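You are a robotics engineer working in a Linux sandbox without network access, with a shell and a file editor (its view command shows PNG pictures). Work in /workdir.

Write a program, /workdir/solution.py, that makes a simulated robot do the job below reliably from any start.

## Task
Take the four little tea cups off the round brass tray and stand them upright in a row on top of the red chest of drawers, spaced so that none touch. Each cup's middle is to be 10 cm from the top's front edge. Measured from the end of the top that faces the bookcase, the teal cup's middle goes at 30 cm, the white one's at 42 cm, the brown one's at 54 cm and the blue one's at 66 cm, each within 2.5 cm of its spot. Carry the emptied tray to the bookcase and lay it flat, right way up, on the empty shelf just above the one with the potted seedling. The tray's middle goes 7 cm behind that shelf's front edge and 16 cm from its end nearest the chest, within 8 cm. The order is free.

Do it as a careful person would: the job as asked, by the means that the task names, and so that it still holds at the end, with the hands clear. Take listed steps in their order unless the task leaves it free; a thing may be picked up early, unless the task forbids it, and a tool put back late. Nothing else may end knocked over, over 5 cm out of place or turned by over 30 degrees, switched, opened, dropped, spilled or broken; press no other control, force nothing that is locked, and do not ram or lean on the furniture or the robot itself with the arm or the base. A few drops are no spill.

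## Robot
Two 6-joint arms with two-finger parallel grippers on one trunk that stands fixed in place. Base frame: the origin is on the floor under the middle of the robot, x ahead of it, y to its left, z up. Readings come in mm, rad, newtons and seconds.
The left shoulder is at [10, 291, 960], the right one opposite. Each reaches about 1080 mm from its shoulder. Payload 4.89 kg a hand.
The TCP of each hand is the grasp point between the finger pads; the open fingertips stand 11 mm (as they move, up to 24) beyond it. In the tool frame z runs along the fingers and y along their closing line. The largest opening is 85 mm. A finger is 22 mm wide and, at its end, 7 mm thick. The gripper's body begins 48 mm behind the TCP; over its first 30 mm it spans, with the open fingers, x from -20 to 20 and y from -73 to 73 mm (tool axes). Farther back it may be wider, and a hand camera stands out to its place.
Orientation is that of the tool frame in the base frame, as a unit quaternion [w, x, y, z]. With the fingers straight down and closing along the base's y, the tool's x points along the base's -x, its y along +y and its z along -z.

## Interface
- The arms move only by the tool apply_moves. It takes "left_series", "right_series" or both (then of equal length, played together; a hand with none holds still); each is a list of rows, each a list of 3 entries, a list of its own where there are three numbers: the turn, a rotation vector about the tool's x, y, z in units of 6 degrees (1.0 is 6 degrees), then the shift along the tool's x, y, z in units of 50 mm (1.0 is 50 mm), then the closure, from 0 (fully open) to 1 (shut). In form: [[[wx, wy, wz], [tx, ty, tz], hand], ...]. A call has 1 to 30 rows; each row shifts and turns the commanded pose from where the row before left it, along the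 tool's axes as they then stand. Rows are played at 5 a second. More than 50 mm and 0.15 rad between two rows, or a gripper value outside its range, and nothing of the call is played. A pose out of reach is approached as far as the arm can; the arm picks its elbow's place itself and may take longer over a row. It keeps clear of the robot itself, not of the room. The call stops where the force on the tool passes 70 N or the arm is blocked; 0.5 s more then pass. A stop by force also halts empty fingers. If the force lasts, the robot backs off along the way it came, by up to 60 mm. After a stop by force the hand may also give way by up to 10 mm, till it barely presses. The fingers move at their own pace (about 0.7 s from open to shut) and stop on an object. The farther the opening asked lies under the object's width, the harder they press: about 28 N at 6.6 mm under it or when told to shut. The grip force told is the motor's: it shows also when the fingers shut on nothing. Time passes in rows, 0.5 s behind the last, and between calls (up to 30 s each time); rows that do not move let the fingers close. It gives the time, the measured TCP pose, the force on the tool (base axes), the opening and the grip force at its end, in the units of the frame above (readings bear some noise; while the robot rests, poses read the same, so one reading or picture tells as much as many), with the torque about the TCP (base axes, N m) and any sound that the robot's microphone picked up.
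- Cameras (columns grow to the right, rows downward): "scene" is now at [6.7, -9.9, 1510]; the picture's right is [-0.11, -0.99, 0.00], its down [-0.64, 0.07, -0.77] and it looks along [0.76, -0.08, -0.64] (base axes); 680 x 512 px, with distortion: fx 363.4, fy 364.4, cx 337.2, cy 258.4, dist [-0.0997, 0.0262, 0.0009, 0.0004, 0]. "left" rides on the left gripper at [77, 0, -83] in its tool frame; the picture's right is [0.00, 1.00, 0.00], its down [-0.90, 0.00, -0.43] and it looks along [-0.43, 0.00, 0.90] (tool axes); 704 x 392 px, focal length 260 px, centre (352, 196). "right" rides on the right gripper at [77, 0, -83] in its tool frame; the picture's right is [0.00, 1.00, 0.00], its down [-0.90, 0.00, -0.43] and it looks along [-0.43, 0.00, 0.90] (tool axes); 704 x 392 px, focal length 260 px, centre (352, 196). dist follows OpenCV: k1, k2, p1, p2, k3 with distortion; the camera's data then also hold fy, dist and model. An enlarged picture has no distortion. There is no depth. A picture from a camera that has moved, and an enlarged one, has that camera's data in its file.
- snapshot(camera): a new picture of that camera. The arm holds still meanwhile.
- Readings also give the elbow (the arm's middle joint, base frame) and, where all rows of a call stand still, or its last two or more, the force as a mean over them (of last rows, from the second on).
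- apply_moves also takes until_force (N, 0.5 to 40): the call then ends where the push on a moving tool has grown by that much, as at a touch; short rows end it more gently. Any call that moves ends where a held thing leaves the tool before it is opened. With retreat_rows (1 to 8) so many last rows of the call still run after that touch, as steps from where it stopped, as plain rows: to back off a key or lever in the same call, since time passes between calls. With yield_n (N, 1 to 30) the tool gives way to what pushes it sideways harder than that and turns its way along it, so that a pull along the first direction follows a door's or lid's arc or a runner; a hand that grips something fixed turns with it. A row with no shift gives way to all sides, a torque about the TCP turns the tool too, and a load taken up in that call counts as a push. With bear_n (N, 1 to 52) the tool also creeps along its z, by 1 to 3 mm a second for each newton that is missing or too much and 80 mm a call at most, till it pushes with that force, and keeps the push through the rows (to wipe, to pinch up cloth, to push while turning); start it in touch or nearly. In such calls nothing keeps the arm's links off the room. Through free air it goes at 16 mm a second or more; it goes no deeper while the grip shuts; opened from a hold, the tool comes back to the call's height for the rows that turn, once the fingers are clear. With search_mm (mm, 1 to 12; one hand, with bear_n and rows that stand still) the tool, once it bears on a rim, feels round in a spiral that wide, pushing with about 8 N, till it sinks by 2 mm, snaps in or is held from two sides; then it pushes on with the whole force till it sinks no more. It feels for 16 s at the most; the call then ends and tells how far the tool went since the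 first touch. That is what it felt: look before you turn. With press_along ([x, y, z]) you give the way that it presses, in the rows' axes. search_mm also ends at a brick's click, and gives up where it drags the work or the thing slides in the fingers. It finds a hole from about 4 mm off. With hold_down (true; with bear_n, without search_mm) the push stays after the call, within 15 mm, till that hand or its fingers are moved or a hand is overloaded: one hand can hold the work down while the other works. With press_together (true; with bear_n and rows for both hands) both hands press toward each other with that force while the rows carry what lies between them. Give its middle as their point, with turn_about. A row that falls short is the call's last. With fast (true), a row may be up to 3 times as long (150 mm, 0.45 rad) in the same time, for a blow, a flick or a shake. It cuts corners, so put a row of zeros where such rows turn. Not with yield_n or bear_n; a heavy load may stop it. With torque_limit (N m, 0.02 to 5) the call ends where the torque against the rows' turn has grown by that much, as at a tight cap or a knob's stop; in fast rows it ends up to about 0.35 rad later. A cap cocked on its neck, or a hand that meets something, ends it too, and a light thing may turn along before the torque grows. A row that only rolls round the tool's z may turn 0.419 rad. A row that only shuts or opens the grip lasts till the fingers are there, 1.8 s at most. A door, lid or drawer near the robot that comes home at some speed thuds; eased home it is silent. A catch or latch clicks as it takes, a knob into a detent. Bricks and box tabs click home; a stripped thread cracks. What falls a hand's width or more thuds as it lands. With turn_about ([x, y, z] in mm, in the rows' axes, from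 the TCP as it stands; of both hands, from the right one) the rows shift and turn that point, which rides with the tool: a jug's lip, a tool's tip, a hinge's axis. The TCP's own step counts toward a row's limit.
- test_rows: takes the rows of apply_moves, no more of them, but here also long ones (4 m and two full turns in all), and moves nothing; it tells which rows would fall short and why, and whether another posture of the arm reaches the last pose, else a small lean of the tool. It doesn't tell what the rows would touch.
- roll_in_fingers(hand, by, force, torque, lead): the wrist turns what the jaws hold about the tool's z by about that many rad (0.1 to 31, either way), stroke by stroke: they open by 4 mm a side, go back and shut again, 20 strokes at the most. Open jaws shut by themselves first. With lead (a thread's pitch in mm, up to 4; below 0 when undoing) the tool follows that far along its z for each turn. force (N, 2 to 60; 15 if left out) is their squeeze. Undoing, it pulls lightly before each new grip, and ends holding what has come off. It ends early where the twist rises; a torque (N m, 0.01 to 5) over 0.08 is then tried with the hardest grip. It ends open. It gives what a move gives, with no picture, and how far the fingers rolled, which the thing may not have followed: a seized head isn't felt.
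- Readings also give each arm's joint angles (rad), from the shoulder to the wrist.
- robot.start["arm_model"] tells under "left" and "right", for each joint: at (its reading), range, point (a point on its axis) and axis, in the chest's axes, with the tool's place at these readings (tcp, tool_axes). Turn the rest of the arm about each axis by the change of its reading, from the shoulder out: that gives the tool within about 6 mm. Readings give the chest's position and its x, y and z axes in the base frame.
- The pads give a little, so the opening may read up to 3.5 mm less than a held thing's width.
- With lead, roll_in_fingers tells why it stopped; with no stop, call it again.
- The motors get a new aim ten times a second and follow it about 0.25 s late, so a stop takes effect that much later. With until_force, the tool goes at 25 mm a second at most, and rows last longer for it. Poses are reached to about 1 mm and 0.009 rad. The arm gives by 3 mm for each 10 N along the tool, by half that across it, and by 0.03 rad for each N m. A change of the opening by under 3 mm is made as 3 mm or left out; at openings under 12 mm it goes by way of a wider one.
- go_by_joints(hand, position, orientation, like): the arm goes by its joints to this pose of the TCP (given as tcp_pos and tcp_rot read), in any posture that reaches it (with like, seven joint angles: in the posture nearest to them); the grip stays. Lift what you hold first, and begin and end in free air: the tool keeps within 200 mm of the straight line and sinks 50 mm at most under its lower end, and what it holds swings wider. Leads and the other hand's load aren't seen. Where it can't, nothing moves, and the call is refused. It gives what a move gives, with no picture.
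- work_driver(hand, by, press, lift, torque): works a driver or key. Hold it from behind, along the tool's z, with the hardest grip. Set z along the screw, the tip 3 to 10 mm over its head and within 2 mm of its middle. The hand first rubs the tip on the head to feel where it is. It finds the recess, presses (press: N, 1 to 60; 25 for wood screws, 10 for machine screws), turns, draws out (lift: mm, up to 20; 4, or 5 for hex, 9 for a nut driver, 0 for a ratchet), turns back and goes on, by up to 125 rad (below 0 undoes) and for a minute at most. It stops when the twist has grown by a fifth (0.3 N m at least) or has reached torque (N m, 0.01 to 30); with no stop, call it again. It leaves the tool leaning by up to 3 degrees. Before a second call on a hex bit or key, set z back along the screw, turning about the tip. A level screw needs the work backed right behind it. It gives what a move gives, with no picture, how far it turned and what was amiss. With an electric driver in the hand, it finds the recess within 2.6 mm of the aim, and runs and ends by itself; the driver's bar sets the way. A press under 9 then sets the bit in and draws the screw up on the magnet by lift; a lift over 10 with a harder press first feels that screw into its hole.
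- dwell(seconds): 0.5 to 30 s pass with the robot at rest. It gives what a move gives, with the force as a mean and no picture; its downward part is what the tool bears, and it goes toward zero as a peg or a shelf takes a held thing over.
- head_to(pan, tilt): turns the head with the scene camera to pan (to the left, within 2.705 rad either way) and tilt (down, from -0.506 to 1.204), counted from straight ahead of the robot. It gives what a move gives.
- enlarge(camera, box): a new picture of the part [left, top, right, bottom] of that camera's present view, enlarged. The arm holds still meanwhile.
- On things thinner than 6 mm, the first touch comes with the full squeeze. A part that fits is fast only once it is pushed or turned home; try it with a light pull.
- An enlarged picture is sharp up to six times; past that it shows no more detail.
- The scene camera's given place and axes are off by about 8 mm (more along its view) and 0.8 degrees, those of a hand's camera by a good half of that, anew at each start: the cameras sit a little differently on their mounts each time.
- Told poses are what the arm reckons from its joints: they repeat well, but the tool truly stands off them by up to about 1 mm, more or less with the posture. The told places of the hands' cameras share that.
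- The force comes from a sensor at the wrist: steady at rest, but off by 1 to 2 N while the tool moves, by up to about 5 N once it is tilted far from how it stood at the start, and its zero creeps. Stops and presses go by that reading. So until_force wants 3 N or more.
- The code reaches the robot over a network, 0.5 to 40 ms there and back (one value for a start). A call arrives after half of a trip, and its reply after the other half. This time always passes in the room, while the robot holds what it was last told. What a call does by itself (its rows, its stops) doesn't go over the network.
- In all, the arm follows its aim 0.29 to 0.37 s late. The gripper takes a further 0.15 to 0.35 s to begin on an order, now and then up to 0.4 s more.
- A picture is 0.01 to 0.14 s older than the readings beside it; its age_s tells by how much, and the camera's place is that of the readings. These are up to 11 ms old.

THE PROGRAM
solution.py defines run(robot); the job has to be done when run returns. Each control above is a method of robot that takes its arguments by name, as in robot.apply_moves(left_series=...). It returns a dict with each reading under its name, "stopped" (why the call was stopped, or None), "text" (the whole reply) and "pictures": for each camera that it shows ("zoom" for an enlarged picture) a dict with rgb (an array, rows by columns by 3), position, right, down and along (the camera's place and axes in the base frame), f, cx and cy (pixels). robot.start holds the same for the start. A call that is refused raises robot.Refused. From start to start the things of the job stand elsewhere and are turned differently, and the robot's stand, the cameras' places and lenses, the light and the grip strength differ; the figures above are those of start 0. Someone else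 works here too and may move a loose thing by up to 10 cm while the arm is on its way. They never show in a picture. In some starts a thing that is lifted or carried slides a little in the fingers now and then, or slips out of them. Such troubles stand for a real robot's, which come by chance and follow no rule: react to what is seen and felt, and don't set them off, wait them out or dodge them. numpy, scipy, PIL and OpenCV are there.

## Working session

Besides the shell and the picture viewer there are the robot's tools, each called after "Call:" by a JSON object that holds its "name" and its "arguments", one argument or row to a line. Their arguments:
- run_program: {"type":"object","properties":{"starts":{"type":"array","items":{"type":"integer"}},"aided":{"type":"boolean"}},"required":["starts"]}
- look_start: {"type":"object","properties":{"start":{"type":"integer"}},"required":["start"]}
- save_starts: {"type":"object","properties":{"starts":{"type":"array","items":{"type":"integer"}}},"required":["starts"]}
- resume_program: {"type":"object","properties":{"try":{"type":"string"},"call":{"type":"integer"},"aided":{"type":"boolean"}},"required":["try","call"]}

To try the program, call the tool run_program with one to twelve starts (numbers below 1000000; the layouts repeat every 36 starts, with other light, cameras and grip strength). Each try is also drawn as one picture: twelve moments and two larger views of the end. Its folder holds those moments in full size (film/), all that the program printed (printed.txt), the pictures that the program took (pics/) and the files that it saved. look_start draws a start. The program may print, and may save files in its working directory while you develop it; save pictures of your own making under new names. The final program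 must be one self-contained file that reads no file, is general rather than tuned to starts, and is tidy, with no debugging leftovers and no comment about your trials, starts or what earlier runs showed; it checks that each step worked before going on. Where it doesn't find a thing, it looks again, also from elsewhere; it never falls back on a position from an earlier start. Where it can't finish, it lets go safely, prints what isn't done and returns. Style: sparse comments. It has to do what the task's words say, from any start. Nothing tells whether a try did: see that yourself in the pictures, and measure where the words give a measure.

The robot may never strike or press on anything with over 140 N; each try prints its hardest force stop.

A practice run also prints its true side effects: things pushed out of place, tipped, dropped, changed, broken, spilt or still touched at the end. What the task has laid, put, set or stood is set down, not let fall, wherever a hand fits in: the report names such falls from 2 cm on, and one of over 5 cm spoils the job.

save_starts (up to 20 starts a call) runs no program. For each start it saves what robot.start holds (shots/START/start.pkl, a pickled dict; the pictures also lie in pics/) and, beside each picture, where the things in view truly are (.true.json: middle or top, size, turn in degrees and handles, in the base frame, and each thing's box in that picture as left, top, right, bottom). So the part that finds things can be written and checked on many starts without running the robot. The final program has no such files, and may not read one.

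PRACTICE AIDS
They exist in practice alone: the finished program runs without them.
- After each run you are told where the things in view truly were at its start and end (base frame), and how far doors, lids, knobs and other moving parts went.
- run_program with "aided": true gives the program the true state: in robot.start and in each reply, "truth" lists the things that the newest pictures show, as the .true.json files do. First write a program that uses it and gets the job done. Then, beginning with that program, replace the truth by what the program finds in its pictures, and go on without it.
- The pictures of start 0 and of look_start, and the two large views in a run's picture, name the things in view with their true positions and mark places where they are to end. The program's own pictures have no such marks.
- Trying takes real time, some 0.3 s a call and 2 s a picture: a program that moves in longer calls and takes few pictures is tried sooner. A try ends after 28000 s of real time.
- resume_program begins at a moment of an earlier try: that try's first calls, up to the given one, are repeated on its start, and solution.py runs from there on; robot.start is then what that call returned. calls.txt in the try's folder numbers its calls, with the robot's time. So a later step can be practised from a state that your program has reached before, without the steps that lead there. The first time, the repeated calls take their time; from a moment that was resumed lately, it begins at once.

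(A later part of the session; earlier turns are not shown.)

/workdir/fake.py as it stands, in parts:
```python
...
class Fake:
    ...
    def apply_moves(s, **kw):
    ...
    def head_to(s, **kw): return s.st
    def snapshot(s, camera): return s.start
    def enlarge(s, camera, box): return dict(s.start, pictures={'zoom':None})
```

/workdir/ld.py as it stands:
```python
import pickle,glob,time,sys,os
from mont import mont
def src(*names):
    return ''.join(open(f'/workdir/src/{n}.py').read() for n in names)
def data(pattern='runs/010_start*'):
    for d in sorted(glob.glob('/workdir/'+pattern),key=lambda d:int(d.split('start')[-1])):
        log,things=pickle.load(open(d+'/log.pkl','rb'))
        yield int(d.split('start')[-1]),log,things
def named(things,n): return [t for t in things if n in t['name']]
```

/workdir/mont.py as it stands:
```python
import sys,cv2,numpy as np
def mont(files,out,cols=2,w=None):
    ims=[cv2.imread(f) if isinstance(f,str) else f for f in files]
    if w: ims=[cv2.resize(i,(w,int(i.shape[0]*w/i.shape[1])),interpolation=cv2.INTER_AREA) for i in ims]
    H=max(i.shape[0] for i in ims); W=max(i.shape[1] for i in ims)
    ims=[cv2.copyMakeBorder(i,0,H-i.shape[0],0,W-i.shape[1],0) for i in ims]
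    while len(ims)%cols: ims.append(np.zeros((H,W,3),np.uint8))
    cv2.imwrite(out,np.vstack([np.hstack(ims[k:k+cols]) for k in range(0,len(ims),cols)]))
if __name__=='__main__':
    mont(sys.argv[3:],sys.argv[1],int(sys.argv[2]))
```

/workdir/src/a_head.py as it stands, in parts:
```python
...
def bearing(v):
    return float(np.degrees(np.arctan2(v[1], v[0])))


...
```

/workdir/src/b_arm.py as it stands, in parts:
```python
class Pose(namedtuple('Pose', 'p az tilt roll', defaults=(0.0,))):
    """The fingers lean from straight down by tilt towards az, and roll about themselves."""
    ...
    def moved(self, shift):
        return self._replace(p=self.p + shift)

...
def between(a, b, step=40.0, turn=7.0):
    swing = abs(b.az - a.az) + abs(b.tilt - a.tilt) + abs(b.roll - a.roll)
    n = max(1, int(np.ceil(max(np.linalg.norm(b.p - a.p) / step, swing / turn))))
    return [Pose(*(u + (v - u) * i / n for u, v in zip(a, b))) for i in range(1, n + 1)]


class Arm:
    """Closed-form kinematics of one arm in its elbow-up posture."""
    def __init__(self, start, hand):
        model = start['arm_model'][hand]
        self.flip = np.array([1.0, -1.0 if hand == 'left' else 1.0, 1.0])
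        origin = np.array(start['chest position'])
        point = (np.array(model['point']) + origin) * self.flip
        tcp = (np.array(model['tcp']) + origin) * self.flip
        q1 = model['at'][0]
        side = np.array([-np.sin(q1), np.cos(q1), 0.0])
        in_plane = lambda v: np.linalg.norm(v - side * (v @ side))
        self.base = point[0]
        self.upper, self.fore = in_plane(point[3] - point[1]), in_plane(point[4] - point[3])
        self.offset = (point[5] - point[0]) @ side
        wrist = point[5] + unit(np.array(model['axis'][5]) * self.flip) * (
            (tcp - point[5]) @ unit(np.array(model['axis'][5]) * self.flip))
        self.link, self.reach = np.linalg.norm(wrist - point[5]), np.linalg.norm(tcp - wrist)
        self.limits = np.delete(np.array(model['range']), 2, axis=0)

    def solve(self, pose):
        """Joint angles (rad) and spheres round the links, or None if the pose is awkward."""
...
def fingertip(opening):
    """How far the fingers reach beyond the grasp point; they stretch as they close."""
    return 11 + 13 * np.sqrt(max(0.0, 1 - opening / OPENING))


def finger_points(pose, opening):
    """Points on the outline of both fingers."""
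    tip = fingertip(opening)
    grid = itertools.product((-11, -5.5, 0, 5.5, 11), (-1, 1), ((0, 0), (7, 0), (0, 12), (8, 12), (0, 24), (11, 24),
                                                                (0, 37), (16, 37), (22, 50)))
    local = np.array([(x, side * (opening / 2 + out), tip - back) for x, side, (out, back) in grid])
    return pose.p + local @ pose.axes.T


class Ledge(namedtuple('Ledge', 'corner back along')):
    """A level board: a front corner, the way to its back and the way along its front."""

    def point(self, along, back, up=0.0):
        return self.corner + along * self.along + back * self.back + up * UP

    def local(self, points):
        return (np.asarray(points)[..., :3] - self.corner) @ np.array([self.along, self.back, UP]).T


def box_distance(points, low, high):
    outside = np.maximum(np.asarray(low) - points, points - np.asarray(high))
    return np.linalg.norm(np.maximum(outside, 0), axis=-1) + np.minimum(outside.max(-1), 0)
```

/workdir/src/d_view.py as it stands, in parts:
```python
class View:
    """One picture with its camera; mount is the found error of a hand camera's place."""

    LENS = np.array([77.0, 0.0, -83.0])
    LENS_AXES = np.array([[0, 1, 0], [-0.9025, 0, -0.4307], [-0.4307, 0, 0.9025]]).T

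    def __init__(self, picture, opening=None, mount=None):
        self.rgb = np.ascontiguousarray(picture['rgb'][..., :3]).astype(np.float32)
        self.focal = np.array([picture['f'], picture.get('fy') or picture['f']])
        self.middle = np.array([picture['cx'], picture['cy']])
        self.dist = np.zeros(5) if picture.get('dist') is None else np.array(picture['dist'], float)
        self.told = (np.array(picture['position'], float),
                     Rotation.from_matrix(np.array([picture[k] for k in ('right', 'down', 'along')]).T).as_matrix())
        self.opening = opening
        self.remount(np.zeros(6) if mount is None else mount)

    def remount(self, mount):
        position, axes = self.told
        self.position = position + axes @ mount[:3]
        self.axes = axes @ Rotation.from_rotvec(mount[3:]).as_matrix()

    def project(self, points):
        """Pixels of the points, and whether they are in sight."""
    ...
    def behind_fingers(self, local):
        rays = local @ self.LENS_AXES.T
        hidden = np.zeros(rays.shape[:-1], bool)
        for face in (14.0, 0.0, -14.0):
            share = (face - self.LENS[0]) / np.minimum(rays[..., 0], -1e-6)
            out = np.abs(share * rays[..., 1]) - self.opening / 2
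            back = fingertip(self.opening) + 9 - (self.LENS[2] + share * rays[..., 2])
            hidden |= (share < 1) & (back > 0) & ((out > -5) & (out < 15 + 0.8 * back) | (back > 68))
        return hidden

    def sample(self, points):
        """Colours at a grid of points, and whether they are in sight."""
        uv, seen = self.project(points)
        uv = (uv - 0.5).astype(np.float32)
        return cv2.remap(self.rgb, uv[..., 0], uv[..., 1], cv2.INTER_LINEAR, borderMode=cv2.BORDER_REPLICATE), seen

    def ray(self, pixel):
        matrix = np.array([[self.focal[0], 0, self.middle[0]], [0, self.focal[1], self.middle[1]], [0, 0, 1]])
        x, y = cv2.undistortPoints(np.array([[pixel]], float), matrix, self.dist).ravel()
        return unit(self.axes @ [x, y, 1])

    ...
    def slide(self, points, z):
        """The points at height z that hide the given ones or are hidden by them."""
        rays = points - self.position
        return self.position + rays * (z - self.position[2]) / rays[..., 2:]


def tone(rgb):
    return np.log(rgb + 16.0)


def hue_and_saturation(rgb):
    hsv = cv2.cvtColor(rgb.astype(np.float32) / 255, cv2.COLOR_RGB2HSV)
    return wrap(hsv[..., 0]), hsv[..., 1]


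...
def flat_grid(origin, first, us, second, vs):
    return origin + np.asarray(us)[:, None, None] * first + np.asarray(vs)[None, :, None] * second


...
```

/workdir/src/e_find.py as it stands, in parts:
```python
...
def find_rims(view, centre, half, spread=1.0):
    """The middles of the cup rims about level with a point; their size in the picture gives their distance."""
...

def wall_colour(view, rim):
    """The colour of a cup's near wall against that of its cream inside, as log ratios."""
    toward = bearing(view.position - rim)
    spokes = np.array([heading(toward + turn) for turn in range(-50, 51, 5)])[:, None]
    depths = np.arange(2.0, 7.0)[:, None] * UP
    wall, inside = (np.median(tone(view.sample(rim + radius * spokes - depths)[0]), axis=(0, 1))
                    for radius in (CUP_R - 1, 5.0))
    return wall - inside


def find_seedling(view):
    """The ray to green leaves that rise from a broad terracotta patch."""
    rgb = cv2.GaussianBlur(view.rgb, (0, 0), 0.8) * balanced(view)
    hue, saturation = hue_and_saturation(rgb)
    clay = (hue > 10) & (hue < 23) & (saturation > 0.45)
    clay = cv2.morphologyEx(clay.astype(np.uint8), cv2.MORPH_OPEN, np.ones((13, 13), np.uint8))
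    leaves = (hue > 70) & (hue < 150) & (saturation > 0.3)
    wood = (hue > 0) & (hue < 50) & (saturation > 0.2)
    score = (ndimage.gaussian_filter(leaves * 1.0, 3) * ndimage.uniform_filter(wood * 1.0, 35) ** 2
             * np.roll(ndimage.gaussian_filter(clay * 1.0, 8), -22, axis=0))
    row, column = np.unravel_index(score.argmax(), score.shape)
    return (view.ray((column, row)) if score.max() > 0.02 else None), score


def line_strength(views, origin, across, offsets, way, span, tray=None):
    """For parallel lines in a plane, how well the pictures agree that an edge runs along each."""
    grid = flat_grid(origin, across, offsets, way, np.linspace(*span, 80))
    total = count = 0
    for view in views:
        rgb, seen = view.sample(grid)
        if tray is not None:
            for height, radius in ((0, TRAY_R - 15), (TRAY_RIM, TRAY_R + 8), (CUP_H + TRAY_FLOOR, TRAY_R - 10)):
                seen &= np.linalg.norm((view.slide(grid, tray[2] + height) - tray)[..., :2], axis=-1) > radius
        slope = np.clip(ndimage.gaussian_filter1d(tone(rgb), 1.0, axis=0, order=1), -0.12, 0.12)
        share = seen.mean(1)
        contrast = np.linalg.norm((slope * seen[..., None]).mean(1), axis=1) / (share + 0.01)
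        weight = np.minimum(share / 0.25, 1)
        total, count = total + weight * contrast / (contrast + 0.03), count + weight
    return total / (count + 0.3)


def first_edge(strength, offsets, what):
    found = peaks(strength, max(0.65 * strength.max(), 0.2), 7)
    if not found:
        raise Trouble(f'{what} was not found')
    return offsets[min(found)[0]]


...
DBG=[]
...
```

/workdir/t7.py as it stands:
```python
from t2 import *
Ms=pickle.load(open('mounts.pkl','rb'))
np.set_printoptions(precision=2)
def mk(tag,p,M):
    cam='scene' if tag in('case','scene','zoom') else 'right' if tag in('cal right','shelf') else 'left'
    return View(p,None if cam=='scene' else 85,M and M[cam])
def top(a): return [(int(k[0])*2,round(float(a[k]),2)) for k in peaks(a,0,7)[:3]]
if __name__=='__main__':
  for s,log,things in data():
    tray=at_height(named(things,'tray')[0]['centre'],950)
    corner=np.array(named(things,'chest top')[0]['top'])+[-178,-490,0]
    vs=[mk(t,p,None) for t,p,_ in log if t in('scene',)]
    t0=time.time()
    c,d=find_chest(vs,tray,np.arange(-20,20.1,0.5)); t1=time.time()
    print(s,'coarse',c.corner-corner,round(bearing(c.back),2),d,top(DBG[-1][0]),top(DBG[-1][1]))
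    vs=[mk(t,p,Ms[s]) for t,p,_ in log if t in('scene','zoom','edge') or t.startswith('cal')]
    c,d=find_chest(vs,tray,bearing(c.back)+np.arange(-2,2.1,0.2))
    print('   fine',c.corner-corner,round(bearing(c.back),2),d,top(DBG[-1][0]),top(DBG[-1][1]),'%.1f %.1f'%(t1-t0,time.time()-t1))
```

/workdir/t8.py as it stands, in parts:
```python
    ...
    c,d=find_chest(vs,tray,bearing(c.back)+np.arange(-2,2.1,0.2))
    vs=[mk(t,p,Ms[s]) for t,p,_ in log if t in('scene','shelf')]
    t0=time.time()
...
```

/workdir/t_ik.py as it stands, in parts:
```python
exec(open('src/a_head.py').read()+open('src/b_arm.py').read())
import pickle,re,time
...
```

View /workdir/pics/m.png

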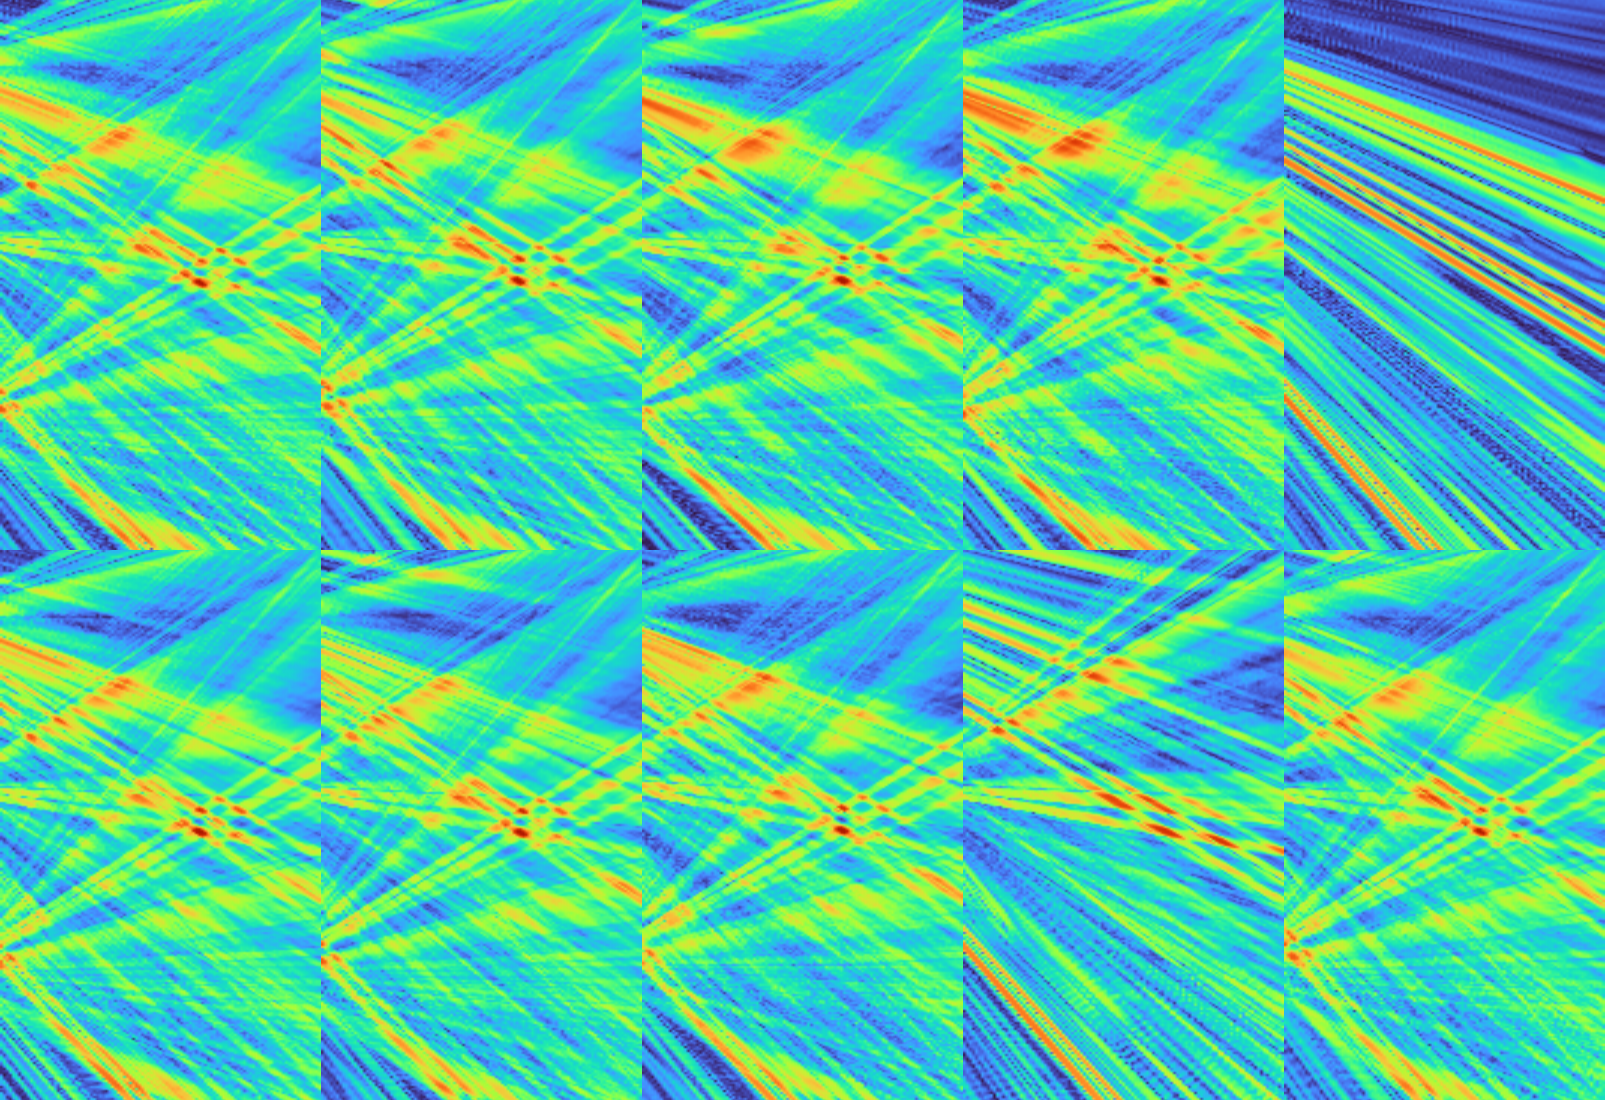

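```bash
cd /workdir && python3 - <<'EOF'
s=open('src/e_find.py').read()
i=s.index("        slope = np.clip(ndimage.gaussian_filter1d(tone(rgb), 1.0, axis=0"); j=s.index('def first_edge')
s=s[:i]+'''        fine, broad = (ndimage.gaussian_filter1d(tone(rgb), blur, axis=0, order=1) for blur in (1.0, 2.5))
        share = seen.mean(1)
        slope = (np.clip(fine - broad, -0.06, 0.06) * seen[..., None]).mean(1) / (share[:, None] + 0.01)
        contrast = np.maximum(np.sum(slope * unit_rows((fine * seen[..., None]).mean(1)), axis=1), 0)
        weight = np.minimum(share / 0.25, 1)
        total, count = total + weight * np.sqrt(contrast / (contrast + 0.015)), count + weight
    return (total / (count + 0.2)) ** 2


def unit_rows(v):
    return v / (np.linalg.norm(v, axis=-1, keepdims=True) + 1e-9)


'''+s[j:]
s=s.replace("max(0.65 * strength.max(), 0.2)","max(0.5 * strength.max(), 0.15)")
open('src/e_find.py','w').write(s)
s=open('t8.py').read()
s=s.replace("""    vs=[mk(t,p,Ms[s]) for t,p,_ in log if t in('scene','shelf')]""","""    print('    fine',(c.corner-corner).round(),round(bearing(c.back),2),d,top(DBG[-1][0]),top(DBG[-1][1]))
    vs=[mk(t,p,Ms[s]) for t,p,_ in log if t in('scene','shelf')]""")
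open('t8.py','w').write(s)
EOF
python3 t8.py
```

```text
0 coarse [  4.   5. -20.] [  0.   3. -20.] 0.0 348.0 [(82, 0.56), (254, 0.5), (158, 0.3)]
    fine [0. 2. 0.] -0.0 342.0 [(68, 0.76), (196, 0.42), (96, 0.37)] [(78, 0.73), (2, 0.27), (122, 0.19)]
    shelf 4 [ 4.  0. -6.] 99 [(75, 184, 0.73), (84, 198, 0.61), (57, 196, 0.57)] [(54, 0.68), (72, 0.66), (122, 0.48)] [(72, 0.67), (88, 0.5), (142, 0.48)] 2.1
5 coarse [-8.  8.  4.] [-11.   5.   4.] 0.5 348.0 [(226, 0.61), (66, 0.54), (114, 0.48)]
    fine [-2. -2.  0.] -0.1 348.0 [(82, 0.75), (204, 0.35), (184, 0.26)] [(66, 0.71), (108, 0.23), (4, 0.23)]
    shelf 4 [5. 4. 0.] 101 [(78, 190, 0.73), (-69, 292, 0.67), (111, 186, 0.6)] [(64, 0.61), (46, 0.61), (118, 0.56)] [(64, 0.61), (82, 0.57), (144, 0.55)] 2.1
6 coarse [ 0. -5. -1.] [-5. -6. -1.] -0.5 354.0 [(236, 0.58), (60, 0.57), (202, 0.38)]
    fine [-3. -2.  0.] -0.1 348.0 [(86, 0.79), (204, 0.38), (254, 0.35)] [(60, 0.7), (104, 0.35), (72, 0.3)]
    shelf 4 [  4. -48.  -6.] 93 [(78, 184, 0.73), (102, 200, 0.59), (-114, 344, 0.56)] [(116, 0.6), (64, 0.56), (96, 0.56)] [(116, 0.58), (144, 0.56), (64, 0.55)] 2.1
9 coarse [ 4. 15.  9.] [-1. 14.  9.] 0.5 354.0 [(218, 0.61), (48, 0.58), (96, 0.49)]
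    fine [-2. -1.  0.] -0.1 338.0 [(92, 0.78), (244, 0.31), (206, 0.3)] [(48, 0.74), (96, 0.38), (66, 0.29)]
    shelf 4 [ 2.  7. -2.] 100 [(75, 188, 0.72), (99, 200, 0.64), (60, 198, 0.62)] [(48, 0.61), (118, 0.57), (106, 0.54)] [(62, 0.53), (118, 0.52), (138, 0.51)] 2.2
10 coarse [-3. 15. -1.] [-8. 14. -1.] -0.5 354.0 [(68, 0.57), (112, 0.31), (254, 0.29)]
    fine [-2.  0.  0.] -0.3 346.0 [(92, 0.74), (198, 0.33), (206, 0.32)] [(66, 0.7), (78, 0.3), (112, 0.23)]
    shelf 1 [ 89. -48. -46.] 113 [(162, 144, 0.59), (177, 136, 0.59), (198, 124, 0.59)] [(96, 0.6), (118, 0.57), (154, 0.43)] [(118, 0.59), (146, 0.49), (134, 0.44)] 0.5
12 coarse [-4.  3.  5.] [-7. 14.  5.] 0.5 342.0 [(236, 0.59), (208, 0.52), (62, 0.48)]
    fine [-4.  3.  0.] -0.5 348.0 [(86, 0.75), (206, 0.34), (222, 0.34)] [(52, 0.66), (100, 0.25), (76, 0.25)]
    shelf 4 [  5. -14.  -2.] 95 [(81, 188, 0.73), (129, 184, 0.61), (99, 180, 0.6)] [(70, 0.59), (120, 0.55), (84, 0.53)] [(86, 0.53), (142, 0.52), (70, 0.51)] 2.4
13 coarse [ 5. 12.  3.] [-1.  8.  3.] 0.0 354.0 [(58, 0.61), (70, 0.46), (250, 0.45)]
    fine [-0.  0.  0.] -0.2 350.0 [(98, 0.77), (254, 0.32), (128, 0.29)] [(54, 0.68), (98, 0.36), (68, 0.36)]
    shelf 4 [ 6.  0. -2.] 85 [(78, 188, 0.75), (99, 198, 0.61), (-75, 294, 0.55)] [(52, 0.7), (70, 0.66), (116, 0.54)] [(70, 0.68), (80, 0.57), (110, 0.5)] 2.4
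14 coarse [-11.  -0.  19.] [-11.  -5.  19.] 1.0 346.0 [(48, 0.45), (252, 0.42), (206, 0.39)]
    fine [-2. -1.  0.] -0.0 348.0 [(98, 0.76), (218, 0.45), (198, 0.37)] [(46, 0.7), (92, 0.3), (2, 0.26)]
    shelf 4 [  5. -13.   0.] 85 [(78, 190, 0.73), (99, 202, 0.59), (162, 140, 0.53)] [(66, 0.58), (116, 0.56), (82, 0.54)] [(82, 0.56), (116, 0.54), (96, 0.51)] 2.1
16 coarse [-12.  11.  15.] [-17.  98.  15.] -0.5 344.0 [(88, 0.65), (244, 0.42), (2, 0.39)]
    fine [-1. 86.  0.] -0.1 346.0 [(92, 0.72), (210, 0.35), (254, 0.35)] [(88, 0.78), (96, 0.59), (2, 0.4)]
    shelf 2 [ 6. -6. -2.] 93 [(78, 188, 0.69), (57, 200, 0.67), (39, 210, 0.64)] [(142, 0.61), (162, 0.52), (264, 0.51)] [(162, 0.56), (182, 0.49), (190, 0.49)] 1.1
22 coarse [-13.  -7.   1.] [-14. -12.   1.] 1.0 350.0 [(240, 0.65), (214, 0.55), (78, 0.52)]
    fine [ 1. -4.  0.] 0.8 348.0 [(86, 0.65), (198, 0.41), (254, 0.38)] [(78, 0.71), (88, 0.36), (2, 0.19)]
    shelf 4 [-3.  1.  0.] 91 [(66, 190, 0.63), (-75, 292, 0.63), (42, 200, 0.58)] [(62, 0.67), (48, 0.67), (116, 0.57)] [(66, 0.66), (144, 0.54), (80, 0.52)] 2.2
```

```bash
cd /workdir && cat > t9.py <<'EOF'
from t2 import *
np.set_printoptions(precision=3)
for n in (0,1,2,3,7,20,35,36,37):
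    st=pickle.load(open(f'shots/{n}/start.pkl','rb'))
    p=st['pictures']['left']; w,x,y,z=st['left_tcp_rot']; R=Rotation.from_quat([x,y,z,w]).as_matrix()
    s=st['pictures']['scene']
    print(n,(np.array(p['position'])-st['left_tcp_pos'])@R,np.array(p['along'])@R,p['f'],p['cx'],p['cy'],p['rgb'].shape,s['f'],s['rgb'].shape,s['position'],st['left_tcp_pos'],st['right_tcp_pos'],st['head pan, tilt'])
for s,log,things in data():
    for t,p,_ in log[:3]: print(t,p['rgb'].shape,p['f'],p['cx'],p['cy'],p['position'],p['along'])
    break
a=Arm(st,'right'); print(a.base,a.upper,a.fore,a.offset,a.link,a.reach,a.limits.T)
for p in [(380,-520,1280),(300,-620,1280),(220,-660,1280),(250,-700,1200)]:
    print(p,a.solve(Pose(np.array(p,float),0,0))[0])
import timeit; print(timeit.timeit(lambda:a.solve(Pose(np.array(p,float),0,0)),number=200)/200)
EOF
python3 t9.py
```

```text
0 [ 76.402  -0.042 -83.5  ] [-0.432 -0.001  0.902] 260.1 352.0 196.0 (392, 704, 3) 363.4 (512, 680, 3) [   6.7   -9.9 1510. ] [352.7, 162.3, 1300.7] [354.0, -158.9, 1299.8] [-0.106, 0.695]
1 [ 76.399   0.553 -83.5  ] [-0.429 -0.001  0.903] 260.1 352.0 196.0 (392, 704, 3) 292.5 (512, 680, 3) [   0.     3.1 1497.5] [379.4, 83.0, 1300.0] [351.1, -165.4, 1333.6] [0.035, 0.833]
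2 [ 76.2  -0.1 -83.7] [-0.431  0.     0.902] 260.1 352.0 196.0 (392, 704, 3) 285.0 (512, 680, 3) [  11.7    8.7 1521.9] [377.1, 90.5, 1359.2] [399.9, -255.0, 1300.0] [0.089, 0.569]
3 [ 76.399   0.553 -83.4  ] [-0.433 -0.003  0.901] 260.1 352.0 196.0 (392, 704, 3) 372.8 (512, 680, 3) [   8.3    8.  1512.9] [369.6, 118.8, 1300.1] [346.6, -174.4, 1345.7] [0.086, 0.663]
7 [ 77.001  -0.346 -83.4  ] [-0.432  0.     0.902] 260.1 352.0 196.0 (392, 704, 3) 392.5 (512, 680, 3) [  14.8    2.1 1531.3] [363.0, 138.0, 1346.1] [352.7, -162.2, 1300.0] [0.021, 0.475]
20 [ 76.3    -0.187 -83.7  ] [-0.431  0.001  0.902] 260.1 352.0 196.0 (392, 704, 3) 334.1 (512, 680, 3) [  14.5    4.2 1530.3] [375.9, 94.1, 1300.1] [326.6, -209.3, 1356.3] [0.042, 0.485]
35 [ 77.2   0.1 -83.4] [-0.431 -0.001  0.902] 260.1 352.0 196.0 (392, 704, 3) 284.9 (512, 680, 3) [   6.4    7.9 1509. ] [369.3, 118.8, 1346.9] [347.3, -172.1, 1352.2] [0.086, 0.703]
36 [ 76.1   0.6 -83.5] [-0.43  -0.001  0.903] 260.1 352.0 196.0 (392, 704, 3) 360.0 (512, 680, 3) [   6.4  -10.3 1509.4] [368.2, 121.5, 1354.3] [339.6, -187.4, 1300.2] [-0.112, 0.7]
37 [ 76.233  -0.4   -83.653] [-0.43  -0.001  0.903] 260.1 352.0 196.0 (392, 704, 3) 344.0 (512, 680, 3) [  11.3    6.7 1520.2] [364.2, 134.0, 1300.7] [345.9, -175.3, 1300.1] [0.07, 0.586]
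case (512, 680, 3) 363.4 337.2 258.4 [  -8.5  -65.3 1533.8] [ 0.689 -0.58  -0.435]
scene (512, 680, 3) 363.4 337.2 258.4 [   9.9   -9.6 1517.1] [ 0.811 -0.081 -0.58 ]
zoom (513, 680, 3) 1529.5 272.2 177.5 [   9.9   -9.6 1517.1] [ 0.811 -0.081 -0.58 ]
[  60. -420.  960.] 425.02853159101164 392.02010963765173 134.01611384629615 99.96456510751185 242.02001099674794 [[-2.967 -1.658  0.035 -1.152 -2.967 -3.054]
 [ 2.967  1.955  2.862  4.765  2.967  3.054]]
(380, -520, 1280) [-0.714 -0.358  1.497  1.14   1.571 -0.714]
(300, -620, 1280) [-1.138 -0.411  1.527  1.115  1.571 -1.138]
(220, -660, 1280) [-1.466 -0.467  1.554  1.086  1.571 -1.466]
(250, -700, 1200) [-1.382 -0.412  1.744  1.332  1.571 -1.382]
0.00012874344500232837
```

```bash
cd /workdir && cp -r src src_old && cat > src/a_head.py <<'EOF'
"""Stands four tea cups in a row on the red chest and shelves their brass tray."""
import itertools
from collections import namedtuple

import cv2
import numpy as np
from scipy import ndimage
from scipy.optimize import least_squares, linear_sum_assignment
from scipy.spatial.distance import cdist
from scipy.spatial.transform import Rotation

# Lengths are in mm and angles in degrees, unless said otherwise.
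SPOT_ALONG, SPOT_BACK = {'teal': 300, 'white': 420, 'brown': 540, 'blue': 660}, 100
TRAY_ALONG, TRAY_BACK = 160, 70

CUP_R, CUP_H, RIM_EDGES = 31.0, 43.0, (28.3, 30.7)
TRAY_R, TRAY_RIM, TRAY_FLOOR = 110.0, 18.0, 5.0
# Log ratios of a cup's wall to its cream inside: red over green, blue over green, brightness.
GLAZES = {'teal': (-0.82, 0.26, 0.0), 'white': (-0.1, 0.22, 0.75),
          'brown': (0.23, -0.11, -0.2), 'blue': (-0.43, 0.73, 0.0)}

OPENING = 85.0
LENS = np.array([77.0, 0.0, -83.0])
LENS_AXES = np.array([[0, 1, 0], [-0.9025, 0, -0.4307], [-0.4307, 0, 0.9025]]).T
UP = np.array([0.0, 0.0, 1.0])


class Trouble(Exception):
    """A step did not work."""


def unit(v):
    return v / (np.linalg.norm(v, axis=-1, keepdims=True) + 1e-12)


def heading(az):
    return np.array([np.cos(np.radians(az)), np.sin(np.radians(az)), 0.0])


def bearing(v):
    return float(np.degrees(np.arctan2(v[1], v[0])))


def wrap(angle):
    return (angle + 180.0) % 360.0 - 180.0


def gap(a, b):
    return float(np.hypot(a[0] - b[0], a[1] - b[1]))


def at_height(p, z):
    return np.array([p[0], p[1], z], float)
EOF
python3 - <<'EOF'
s=open('src/b_arm.py').read()
s=s.replace("""        wrist = point[5] + unit(np.array(model['axis'][5]) * self.flip) * (
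            (tcp - point[5]) @ unit(np.array(model['axis'][5]) * self.flip))
""","""        fifth = unit(np.array(model['axis'][5]) * self.flip)
        wrist = point[5] + fifth * ((tcp - point[5]) @ fifth)
""")
i=s.index('def finger_points'); j=s.index('class Ledge')
s=s[:i]+'''def finger_points(pose, opening):
    """Points on the outline of both fingers, as spheres without size."""
    outline = ((0, 0), (7, 0), (0, 12), (8, 12), (0, 24), (11, 24), (0, 37), (16, 37), (22, 50))
    local = np.array([(x, side * (opening / 2 + out), fingertip(opening) - back)
                      for x, side, (out, back) in itertools.product((-11, -5.5, 0, 5.5, 11), (-1, 1), outline)])
    return np.c_[pose.p + local @ pose.axes.T, np.zeros(len(local))]


'''+s[j:]
s+='''

def post_distance(points, posts):
    """From each point to the nearest upright cylinder, given as x, y, top and radius."""
    side, above = cdist(points[:, :2], posts[:, :2]) - posts[:, 3], points[:, 2:3] - posts[:, 2]
    return (np.hypot(np.maximum(side, 0), np.maximum(above, 0)) + np.minimum(np.maximum(side, above), 0)).min(1)
'''
open('src/b_arm.py','w').write(s)

s=open('src/d_view.py').read()
i=s.index("    LENS = np.array"); j=s.index("    def __init__")
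s=s[:i]+s[j:]
s=s.replace('self.LENS','LENS')
open('src/d_view.py','w').write(s)
EOF
cat > src/c_move.py <<'EOF'


def closure(opening):
    return float(np.clip(1 - opening / OPENING, 0, 1))


class Body:
    """Moves the hands along paths that keep clear of what has been found so far."""

    def __init__(self, robot):
        self.robot, self.state = robot, robot.start
        self.arms = {hand: Arm(robot.start, hand) for hand in ('left', 'right')}
        self.aim = {hand: self.measured_pose(hand) for hand in self.arms}
        self.grip = {hand: closure(self.width(hand)) for hand in self.arms}
        self.trail = []
        self.chest = self.shelf = self.depth = None
        self.posts = np.zeros((0, 4))

    def tool(self, hand):
        w, x, y, z = self.state[hand + '_tcp_rot']
        return np.array(self.state[hand + '_tcp_pos'], float), Rotation.from_quat([x, y, z, w]).as_matrix()

    def measured_pose(self, hand):
        p, axes = self.tool(hand)
        tilt = float(np.degrees(np.arccos(np.clip(-axes[2, 2], -1, 1))))
        if tilt < 3:
            return Pose(p, bearing(-axes[:, 0]), 0.0)
        az = bearing(axes[:, 2])
        return Pose(p, az, tilt, bearing(Pose(p, az, tilt).axes.T @ axes[:, 0]))

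    def width(self, hand):
        return self.state[hand + '_gripper_width']

    def room(self, spheres):
        """How far the spheres stay from the chest with its handles, the wall, the bookcase and loose things."""
        far, distances = 3000, [np.full(len(spheres), 500.0)]
        if self.chest:
            local = self.chest.local(spheres)
            distances += [box_distance(local, (0, 0, -far), (far, far, 0)),
                          box_distance(local, (0, -30, -far), (far, far, -85)), self.depth - local[:, 1]]
        if self.shelf:
            distances.append(box_distance(self.shelf.local(spheres), (-25, -8, -far), (far, far, far)))
        if len(self.posts):
            distances.append(post_distance(spheres, self.posts))
        return float(np.min(np.min(distances, axis=0) - spheres[:, 3]))

    def clearance(self, hand, poses):
        least, last = np.inf, None
        for pose in poses:
            solved = self.arms[hand].solve(pose)
            if solved is None or (last is not None and np.abs(solved[0] - last).max() > 0.6):
                return -np.inf
            least, last = min(least, self.room(solved[1])), solved[0]
        return least

    def play(self, hand, poses, **options):
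        """Follows the poses; gives the reason if the robot stopped short."""
        for first in range(0, len(poses), 30):
            p, axes = self.tool(hand)
            rows, part = [], poses[first:first + 30]
            for pose in part:
                turn = Rotation.from_matrix(axes.T @ pose.axes).as_rotvec()
                shift = axes.T @ (pose.p - p)
                turn *= min(1.0, 0.148 / max(np.linalg.norm(turn), 1e-9))
                shift *= min(1.0, 49.5 / max(np.linalg.norm(shift), 1e-9))
                rows.append([(turn / np.radians(6)).tolist(), (shift / 50).tolist(), self.grip[hand]])
                p, axes = p + axes @ shift, axes @ Rotation.from_rotvec(turn).as_matrix()
            self.state = self.robot.apply_moves(**{hand + '_series': rows}, **options)
            p, axes = self.tool(hand)
            misses = [np.linalg.norm(pose.p - p) + 100 * np.linalg.norm(pose.axes - axes) for pose in part]
            if self.state['stopped'] or misses[-1] > 20:
                reached = int(np.argmin(misses))
                self.trail += part[:reached]
                self.aim[hand] = part[reached]._replace(p=p)
                return self.state['stopped'] or 'the arm fell short'
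            self.trail += part
            self.aim[hand] = part[-1]
        return None

    def line(self, hand, goal, step=40.0, **options):
        start = self.aim[hand]
        return self.play(hand, between(start, goal._replace(az=start.az + wrap(goal.az - start.az)), step), **options)

    def jaws(self, hand, opening):
        self.grip[hand] = closure(opening)
        self.state = self.robot.apply_moves(**{hand + '_series': [[[0, 0, 0], [0, 0, 0], self.grip[hand]]]})

    def route(self, hand, goal, start=None, step=40.0, detours=150):
        """A free path to the goal: direct if possible, else by way of a point above both ends."""
        start = start or self.aim[hand]
        margin = min(20.0, self.clearance(hand, [start]) - 3, self.clearance(hand, [goal]) - 3)
        turn, chance = wrap(goal.az - start.az), np.random.default_rng(0)
        for attempt in range(2 + detours):
            end = goal._replace(az=start.az + (turn - np.copysign(360, turn) if attempt % 2 else turn))
            corners = [start, end]
            if attempt > 1:
                spread = min(1.0, attempt / 40)
                p = at_height((start.p + end.p) / 2, max(start.p[2], end.p[2]))
                p += spread * chance.uniform((-250, -200, 0), (80, 200, 150))
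                az, tilt = (start.az + end.az) / 2, (start.tilt + end.tilt) / 2
                corners.insert(1, Pose(p, az + spread * chance.uniform(-50, 50),
                                       tilt * (1 - spread * chance.uniform()), (start.roll + end.roll) / 2))
            path = [pose for a, b in zip(corners, corners[1:]) for pose in between(a, b, step)]
            if self.clearance(hand, [start] + path) > max(margin, -20):
                return path
        return None

    def travel(self, hand, goal):
        path = self.route(hand, goal)
        stop = self.play(hand, path) if path else 'no free way'
        if stop:
            raise Trouble(f'the {hand} hand did not get to {np.round(goal.p)}: {stop}')

    def park(self, hand):
        place = np.array([300.0, -600.0, 1280.0]) * self.arms[hand].flip
        if np.linalg.norm(self.aim[hand].p - place) > 5:
            self.travel(hand, Pose(place, 0.0, 0.0))
EOF
python3 - <<'EOF'
s=open('/workdir/src/e_find.py').read()
i=s.index('def wall_colour'); j=s.index('def find_seedling')
s=s[:i]+'''def glaze(view, rim):
    """The colour of a cup's near wall against that of its inside, in the terms of GLAZES."""
    toward = bearing(view.position - rim)
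    spokes = np.array([heading(toward + turn) for turn in range(-50, 51, 5)])[:, None]
    depths = np.arange(2.0, 7.0)[:, None] * UP
    wall, inside = (np.median(tone(view.sample(rim + radius * spokes - depths)[0]), axis=(0, 1))
                    for radius in (CUP_R - 1, 5.0))
    red, green, blue = wall - inside
    return red - green, blue - green, (red + green + blue) / 3


def name_cups(rims, glazes):
    weights = np.array([1, 1, 0.3])
    unlike = cdist(np.reshape(glazes, (-1, 3)) * weights, np.array(list(GLAZES.values())) * weights)
    return {list(GLAZES)[j]: rims[i] for i, j in zip(*linear_sum_assignment(unlike)) if unlike[i, j] < 0.4}


'''+s[j:]
s=s.replace("    return (view.ray((column, row)) if score.max() > 0.02 else None), score","    return view.ray((column, row)) if score.max() > 0.04 else None")
i=s.index('def unit_rows'); 
s=s[:i].replace('unit_rows','unit')+'''def find_front(views, tray, turns):
    """Which of the turns points to the back of the chest, and how far in front of the tray its edge runs."""
    offsets = np.arange(0, 260, 2.0)
    lines = np.array([line_strength(views, tray, -heading(az), offsets, heading(az + 90), (-60, 650), tray)
                      for az in turns])
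    if lines.max() < 0.35:
        raise Trouble("the chest's front edge was not found")
    weights = np.maximum(lines - 0.85 * lines.max(), 0)
    return np.average(turns, weights=weights.sum(1)), offsets[weights.sum(0).argmax()]


def find_chest(views, tray, az):
    """The top that the tray lies on, from its corner by the bookcase, and its depth."""
    az, distance = find_front(views, tray, az + np.arange(-2, 2.1, 0.2))
    back, along = heading(az), heading(az + 90)
    edge = tray - distance * back
    depths, ends = np.arange(200, 600, 2.0), np.arange(20, 300, 2.0)
    depth = depths[line_strength(views, edge, back, depths, along, (0, 600), tray).argmax()]
    end = line_strength(views, edge, -along, ends, back, (20, depth - 20), tray)
    if end.max() < 0.45:
        raise Trouble("the chest's end was not found")
    return Ledge(edge - along * ends[end.argmax()], back, along), depth


def find_clutter(views, chest, depth, tray):
    """Posts wherever no picture shows the bare red top round the row of spots."""
    grid = flat_grid(chest.corner, chest.along, np.arange(200, 900, 12.0), chest.back, np.arange(15, depth - 15, 12.0))
    bare = np.linalg.norm(grid - tray, axis=-1) < TRAY_R + 60
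    for view in views:
        rgb, seen = view.sample(grid)
        hue, saturation = hue_and_saturation(rgb)
        bare |= seen & (np.abs(hue) < 22) & (saturation > 0.15)
    covered = ndimage.binary_opening(~bare)
    return (np.c_[grid, np.zeros(covered.shape + (1,))] + [0, 0, 150, 25])[covered & ~ndimage.binary_erosion(covered)]


def board_votes(views, origin, back, backs, across, offsets, way, span):
    """Where the front of a board runs: two edges a board's thickness apart, the second at the offset."""
    edges = np.array([line_strength(views, origin + distance * back, across, offsets, way, span)
                      for distance in backs])
    return np.sqrt(edges * np.max([np.roll(edges, cells, axis=1) for cells in range(8, 14)], axis=0))


def crossing(view, ray, chest, back):
    """How high above the chest's top a ray passes at this distance behind its front."""
    eye, slope = chest.local(view.position), chest.local(chest.corner + ray)
    return eye[2] + slope[2] * (back - eye[1]) / slope[1]


def find_shelf(views, chest, seedling):
    """The first board above the first view's ray to the seedling, from its front corner by the chest."""
    backs = np.arange(-60, 180, 3.0)
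    floors = crossing(views[0], seedling, chest, backs)[:, None]
    heights = np.arange(floors.min() - 30, floors.max() + 280, 2.0)
    votes = board_votes(views, chest.corner, chest.back, backs, UP, heights, chest.along, (-560, -160))
    votes *= (heights > floors) & (heights < floors + 280)
    i, j = np.unravel_index(votes.argmax(), votes.shape)
    edge, ends = chest.point(0, backs[i], heights[j]), np.arange(-20, 220, 2.0)
    sides = board_votes(views, edge, chest.back, np.arange(-15, 7, 3.0), -chest.along, ends, UP, (-200, 250))
    NOTES.append((votes, sides))
    if min(votes.max(), sides.max()) < 0.45:
        return None
    return Ledge(edge - chest.along * ends[sides.max(0).argmax()], chest.back, -chest.along)

NOTES = []
'''
open('/workdir/src/e_find.py','w').write(s)
EOF
cat > src/f_eyes.py <<'EOF'


def vantage(target, az, tilt, distance):
    """The pose whose hand camera has the target in the part of its view that the fingers leave free."""
    pose = Pose(target, az, tilt)
    return pose.moved(-pose.axes @ (LENS + distance * np.array([-0.216, 0, 0.976])))


class Eyes:
    """Takes pictures, and measures how each camera sits on its mount."""

    def __init__(self, body):
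        self.body, self.robot = body, body.robot
        self.mounts = {camera: np.zeros(6) for camera in ('scene', 'left', 'right')}
        self.head = np.array(self.robot.start['pictures']['scene']['position'], float)

    def view(self, camera, picture):
        return View(picture, None if camera == 'scene' else self.body.width(camera), self.mounts[camera])

    def look(self, camera):
        return self.view(camera, self.robot.snapshot(camera=camera)['pictures'][camera])

    def face(self, point):
        x, y, z = point - self.head
        self.robot.head_to(pan=float(np.arctan2(y, x)), tilt=float(np.clip(np.arctan2(-z, np.hypot(x, y)), -0.5, 1.2)))

    def zoom(self, camera, point, half):
        if camera == 'scene':
            self.face(point)
            local = np.linalg.norm(point - self.head) * UP
        else:
            p, axes = self.body.tool(camera)
            local = ((point - p) @ axes - LENS) @ LENS_AXES
        lens = self.robot.start['pictures'][camera]
        corners = [lens['cx'], lens['cy']] + lens['f'] * (local[:2] + np.outer((-1, 1), (half, half))) / local[2]
        box = np.clip(corners, 0, lens['rgb'].shape[1::-1]).astype(int).ravel().tolist()
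        return self.view(camera, self.robot.enlarge(camera=camera, box=box)['pictures']['zoom'])

    def tour(self, hand, target, distance, count):
        """Takes the hand camera to poses round the target that differ as much as they can."""
        body = self.body
        options = [vantage(target, az, tilt, distance) for tilt in (-35, -20, 0, 20, 32) for az in range(-180, 180, 15)]
        options = [pose for pose in options if body.clearance(hand, [pose]) > 30]

        def unlike(a, b):
            turn = np.arccos(np.clip((np.sum(a.axes * b.axes) - 1) / 2, -1, 1))
            return min(turn, 1.5) + 1.5 * np.arccos(min(1.0, a.axes[:, 2] @ b.axes[:, 2]))

        chosen = sorted(options, key=lambda pose: unlike(pose, body.aim[hand]))[:1]
        while 0 < len(chosen) < count:
            chosen.append(max(options, key=lambda pose: min(unlike(pose, other) for other in chosen)))
        for pose in sorted(chosen, key=lambda pose: body.arms[hand].solve(pose)[0][5]):
            if body.route(hand, pose):
                body.travel(hand, pose)
                yield pose

    def calibrate(self, hand, near):
        """Solves for the cups' rims and the mounts of the head's and a hand's camera together."""
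        views = [self.zoom('scene', near, 150)]
        views += [self.zoom(hand, near, 150) for _ in self.tour(hand, near, 250, 5)]
        sightings = []
        for view in views:
            found = np.array(find_rims(view, near, 135, 1.12))
            if len(found) == len(GLAZES):
                sightings.append((view, view.slide(found, near[2])))
        if len(sightings) < 4 or sightings[0][0] is not views[0]:
            raise Trouble(f'the {hand} camera did not see the cups from enough sides')
        first = sightings[0][1]
        pixels = [view.project(rims[linear_sum_assignment(cdist(first - first.mean(0), rims - rims.mean(0)))[1]])[0]
                  for view, rims in sightings]
        doubt = np.array([5, 5, 10, 0.009, 0.009, 0.009, 3, 3, 6, 0.005, 0.005, 0.005])

        def misses(x):
            rims, errors = np.c_[x[13:].reshape(-1, 2), np.full(len(first), x[12])], []
            for view in views:
                view.remount((x[:12] * doubt).reshape(2, 6)[int(view is not views[0])])
            for (view, _), seen in zip(sightings, pixels):
                errors.append((view.project(rims)[0] - seen) * np.linalg.norm(near - view.position) / view.focal)
            return np.r_[np.ravel(errors) / 0.4, x[:12]]

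        x = least_squares(misses, np.r_[np.zeros(12), near[2], first[:, :2].ravel()], loss='soft_l1').x
        NOTES.append(misses(x)[:-12] * 0.4)
        if np.abs(misses(x)[:-12]).max() * 0.4 > 3:
            raise Trouble(f"the {hand} camera's pictures of the cups do not agree")
        self.mounts['scene'], self.mounts[hand] = (x[:12] * doubt).reshape(2, 6)
        return x[12], views
EOF
```

```text
(no output)
```

```bash
cd /workdir && ls -la src && wc -l src/*.py && tail -30 src/f_eyes.py && python3 -c "
from ld import *
exec(src('a_head','b_arm','c_move','d_view','e_find','f_eyes')); print('ok')"
```

```text
total 76
drwxr-xr-x 2 agent agent 4096 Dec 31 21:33 .
drwxr-xr-x 8 agent agent 4096 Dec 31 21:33 ..
-rw-r--r-- 1 agent agent 1524 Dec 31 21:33 a_head.py
-rw-r--r-- 1 agent agent 5749 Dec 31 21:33 b_arm.py
-rw-r--r-- 1 agent agent 5802 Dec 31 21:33 c_move.py
-rw-r--r-- 1 agent agent 3190 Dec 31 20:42 collect.py
-rw-r--r-- 1 agent agent 5471 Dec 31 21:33 d_view.py
-rw-r--r-- 1 agent agent 8854 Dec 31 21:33 e_find.py
-rw-r--r-- 1 agent agent  582 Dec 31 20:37 exp.py
-rw-r--r-- 1 agent agent 4464 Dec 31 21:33 f_eyes.py
-rw-r--r-- 1 agent agent 8594 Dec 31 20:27 proto.py
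   53 src/a_head.py
  121 src/b_arm.py
  117 src/c_move.py
   64 src/collect.py
  119 src/d_view.py
  163 src/e_find.py
   14 src/exp.py
   86 src/f_eyes.py
  163 src/proto.py
  900 total
    def calibrate(self, hand, near):
        """Solves for the cups' rims and the mounts of the head's and a hand's camera together."""
        views = [self.zoom('scene', near, 150)]
        views += [self.zoom(hand, near, 150) for _ in self.tour(hand, near, 250, 5)]
        sightings = []
        for view in views:
            found = np.array(find_rims(view, near, 135, 1.12))
            if len(found) == len(GLAZES):
                sightings.append((view, view.slide(found, near[2])))
        if len(sightings) < 4 or sightings[0][0] is not views[0]:
            raise Trouble(f'the {hand} camera did not see the cups from enough sides')
        first = sightings[0][1]
        pixels = [view.project(rims[linear_sum_assignment(cdist(first - first.mean(0), rims - rims.mean(0)))[1]])[0]
                  for view, rims in sightings]
        doubt = np.array([5, 5, 10, 0.009, 0.009, 0.009, 3, 3, 6, 0.005, 0.005, 0.005])

        def misses(x):
            rims, errors = np.c_[x[13:].reshape(-1, 2), np.full(len(first), x[12])], []
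            for view in views:
                view.remount((x[:12] * doubt).reshape(2, 6)[int(view is not views[0])])
            for (view, _), seen in zip(sightings, pixels):
                errors.append((view.project(rims)[0] - seen) * np.linalg.norm(near - view.position) / view.focal)
            return np.r_[np.ravel(errors) / 0.4, x[:12]]

        x = least_squares(misses, np.r_[np.zeros(12), near[2], first[:, :2].ravel()], loss='soft_l1').x
        NOTES.append(misses(x)[:-12] * 0.4)
        if np.abs(misses(x)[:-12]).max() * 0.4 > 3:
            raise Trouble(f"the {hand} camera's pictures of the cups do not agree")
        self.mounts['scene'], self.mounts[hand] = (x[:12] * doubt).reshape(2, 6)
        return x[12], views
ok
```

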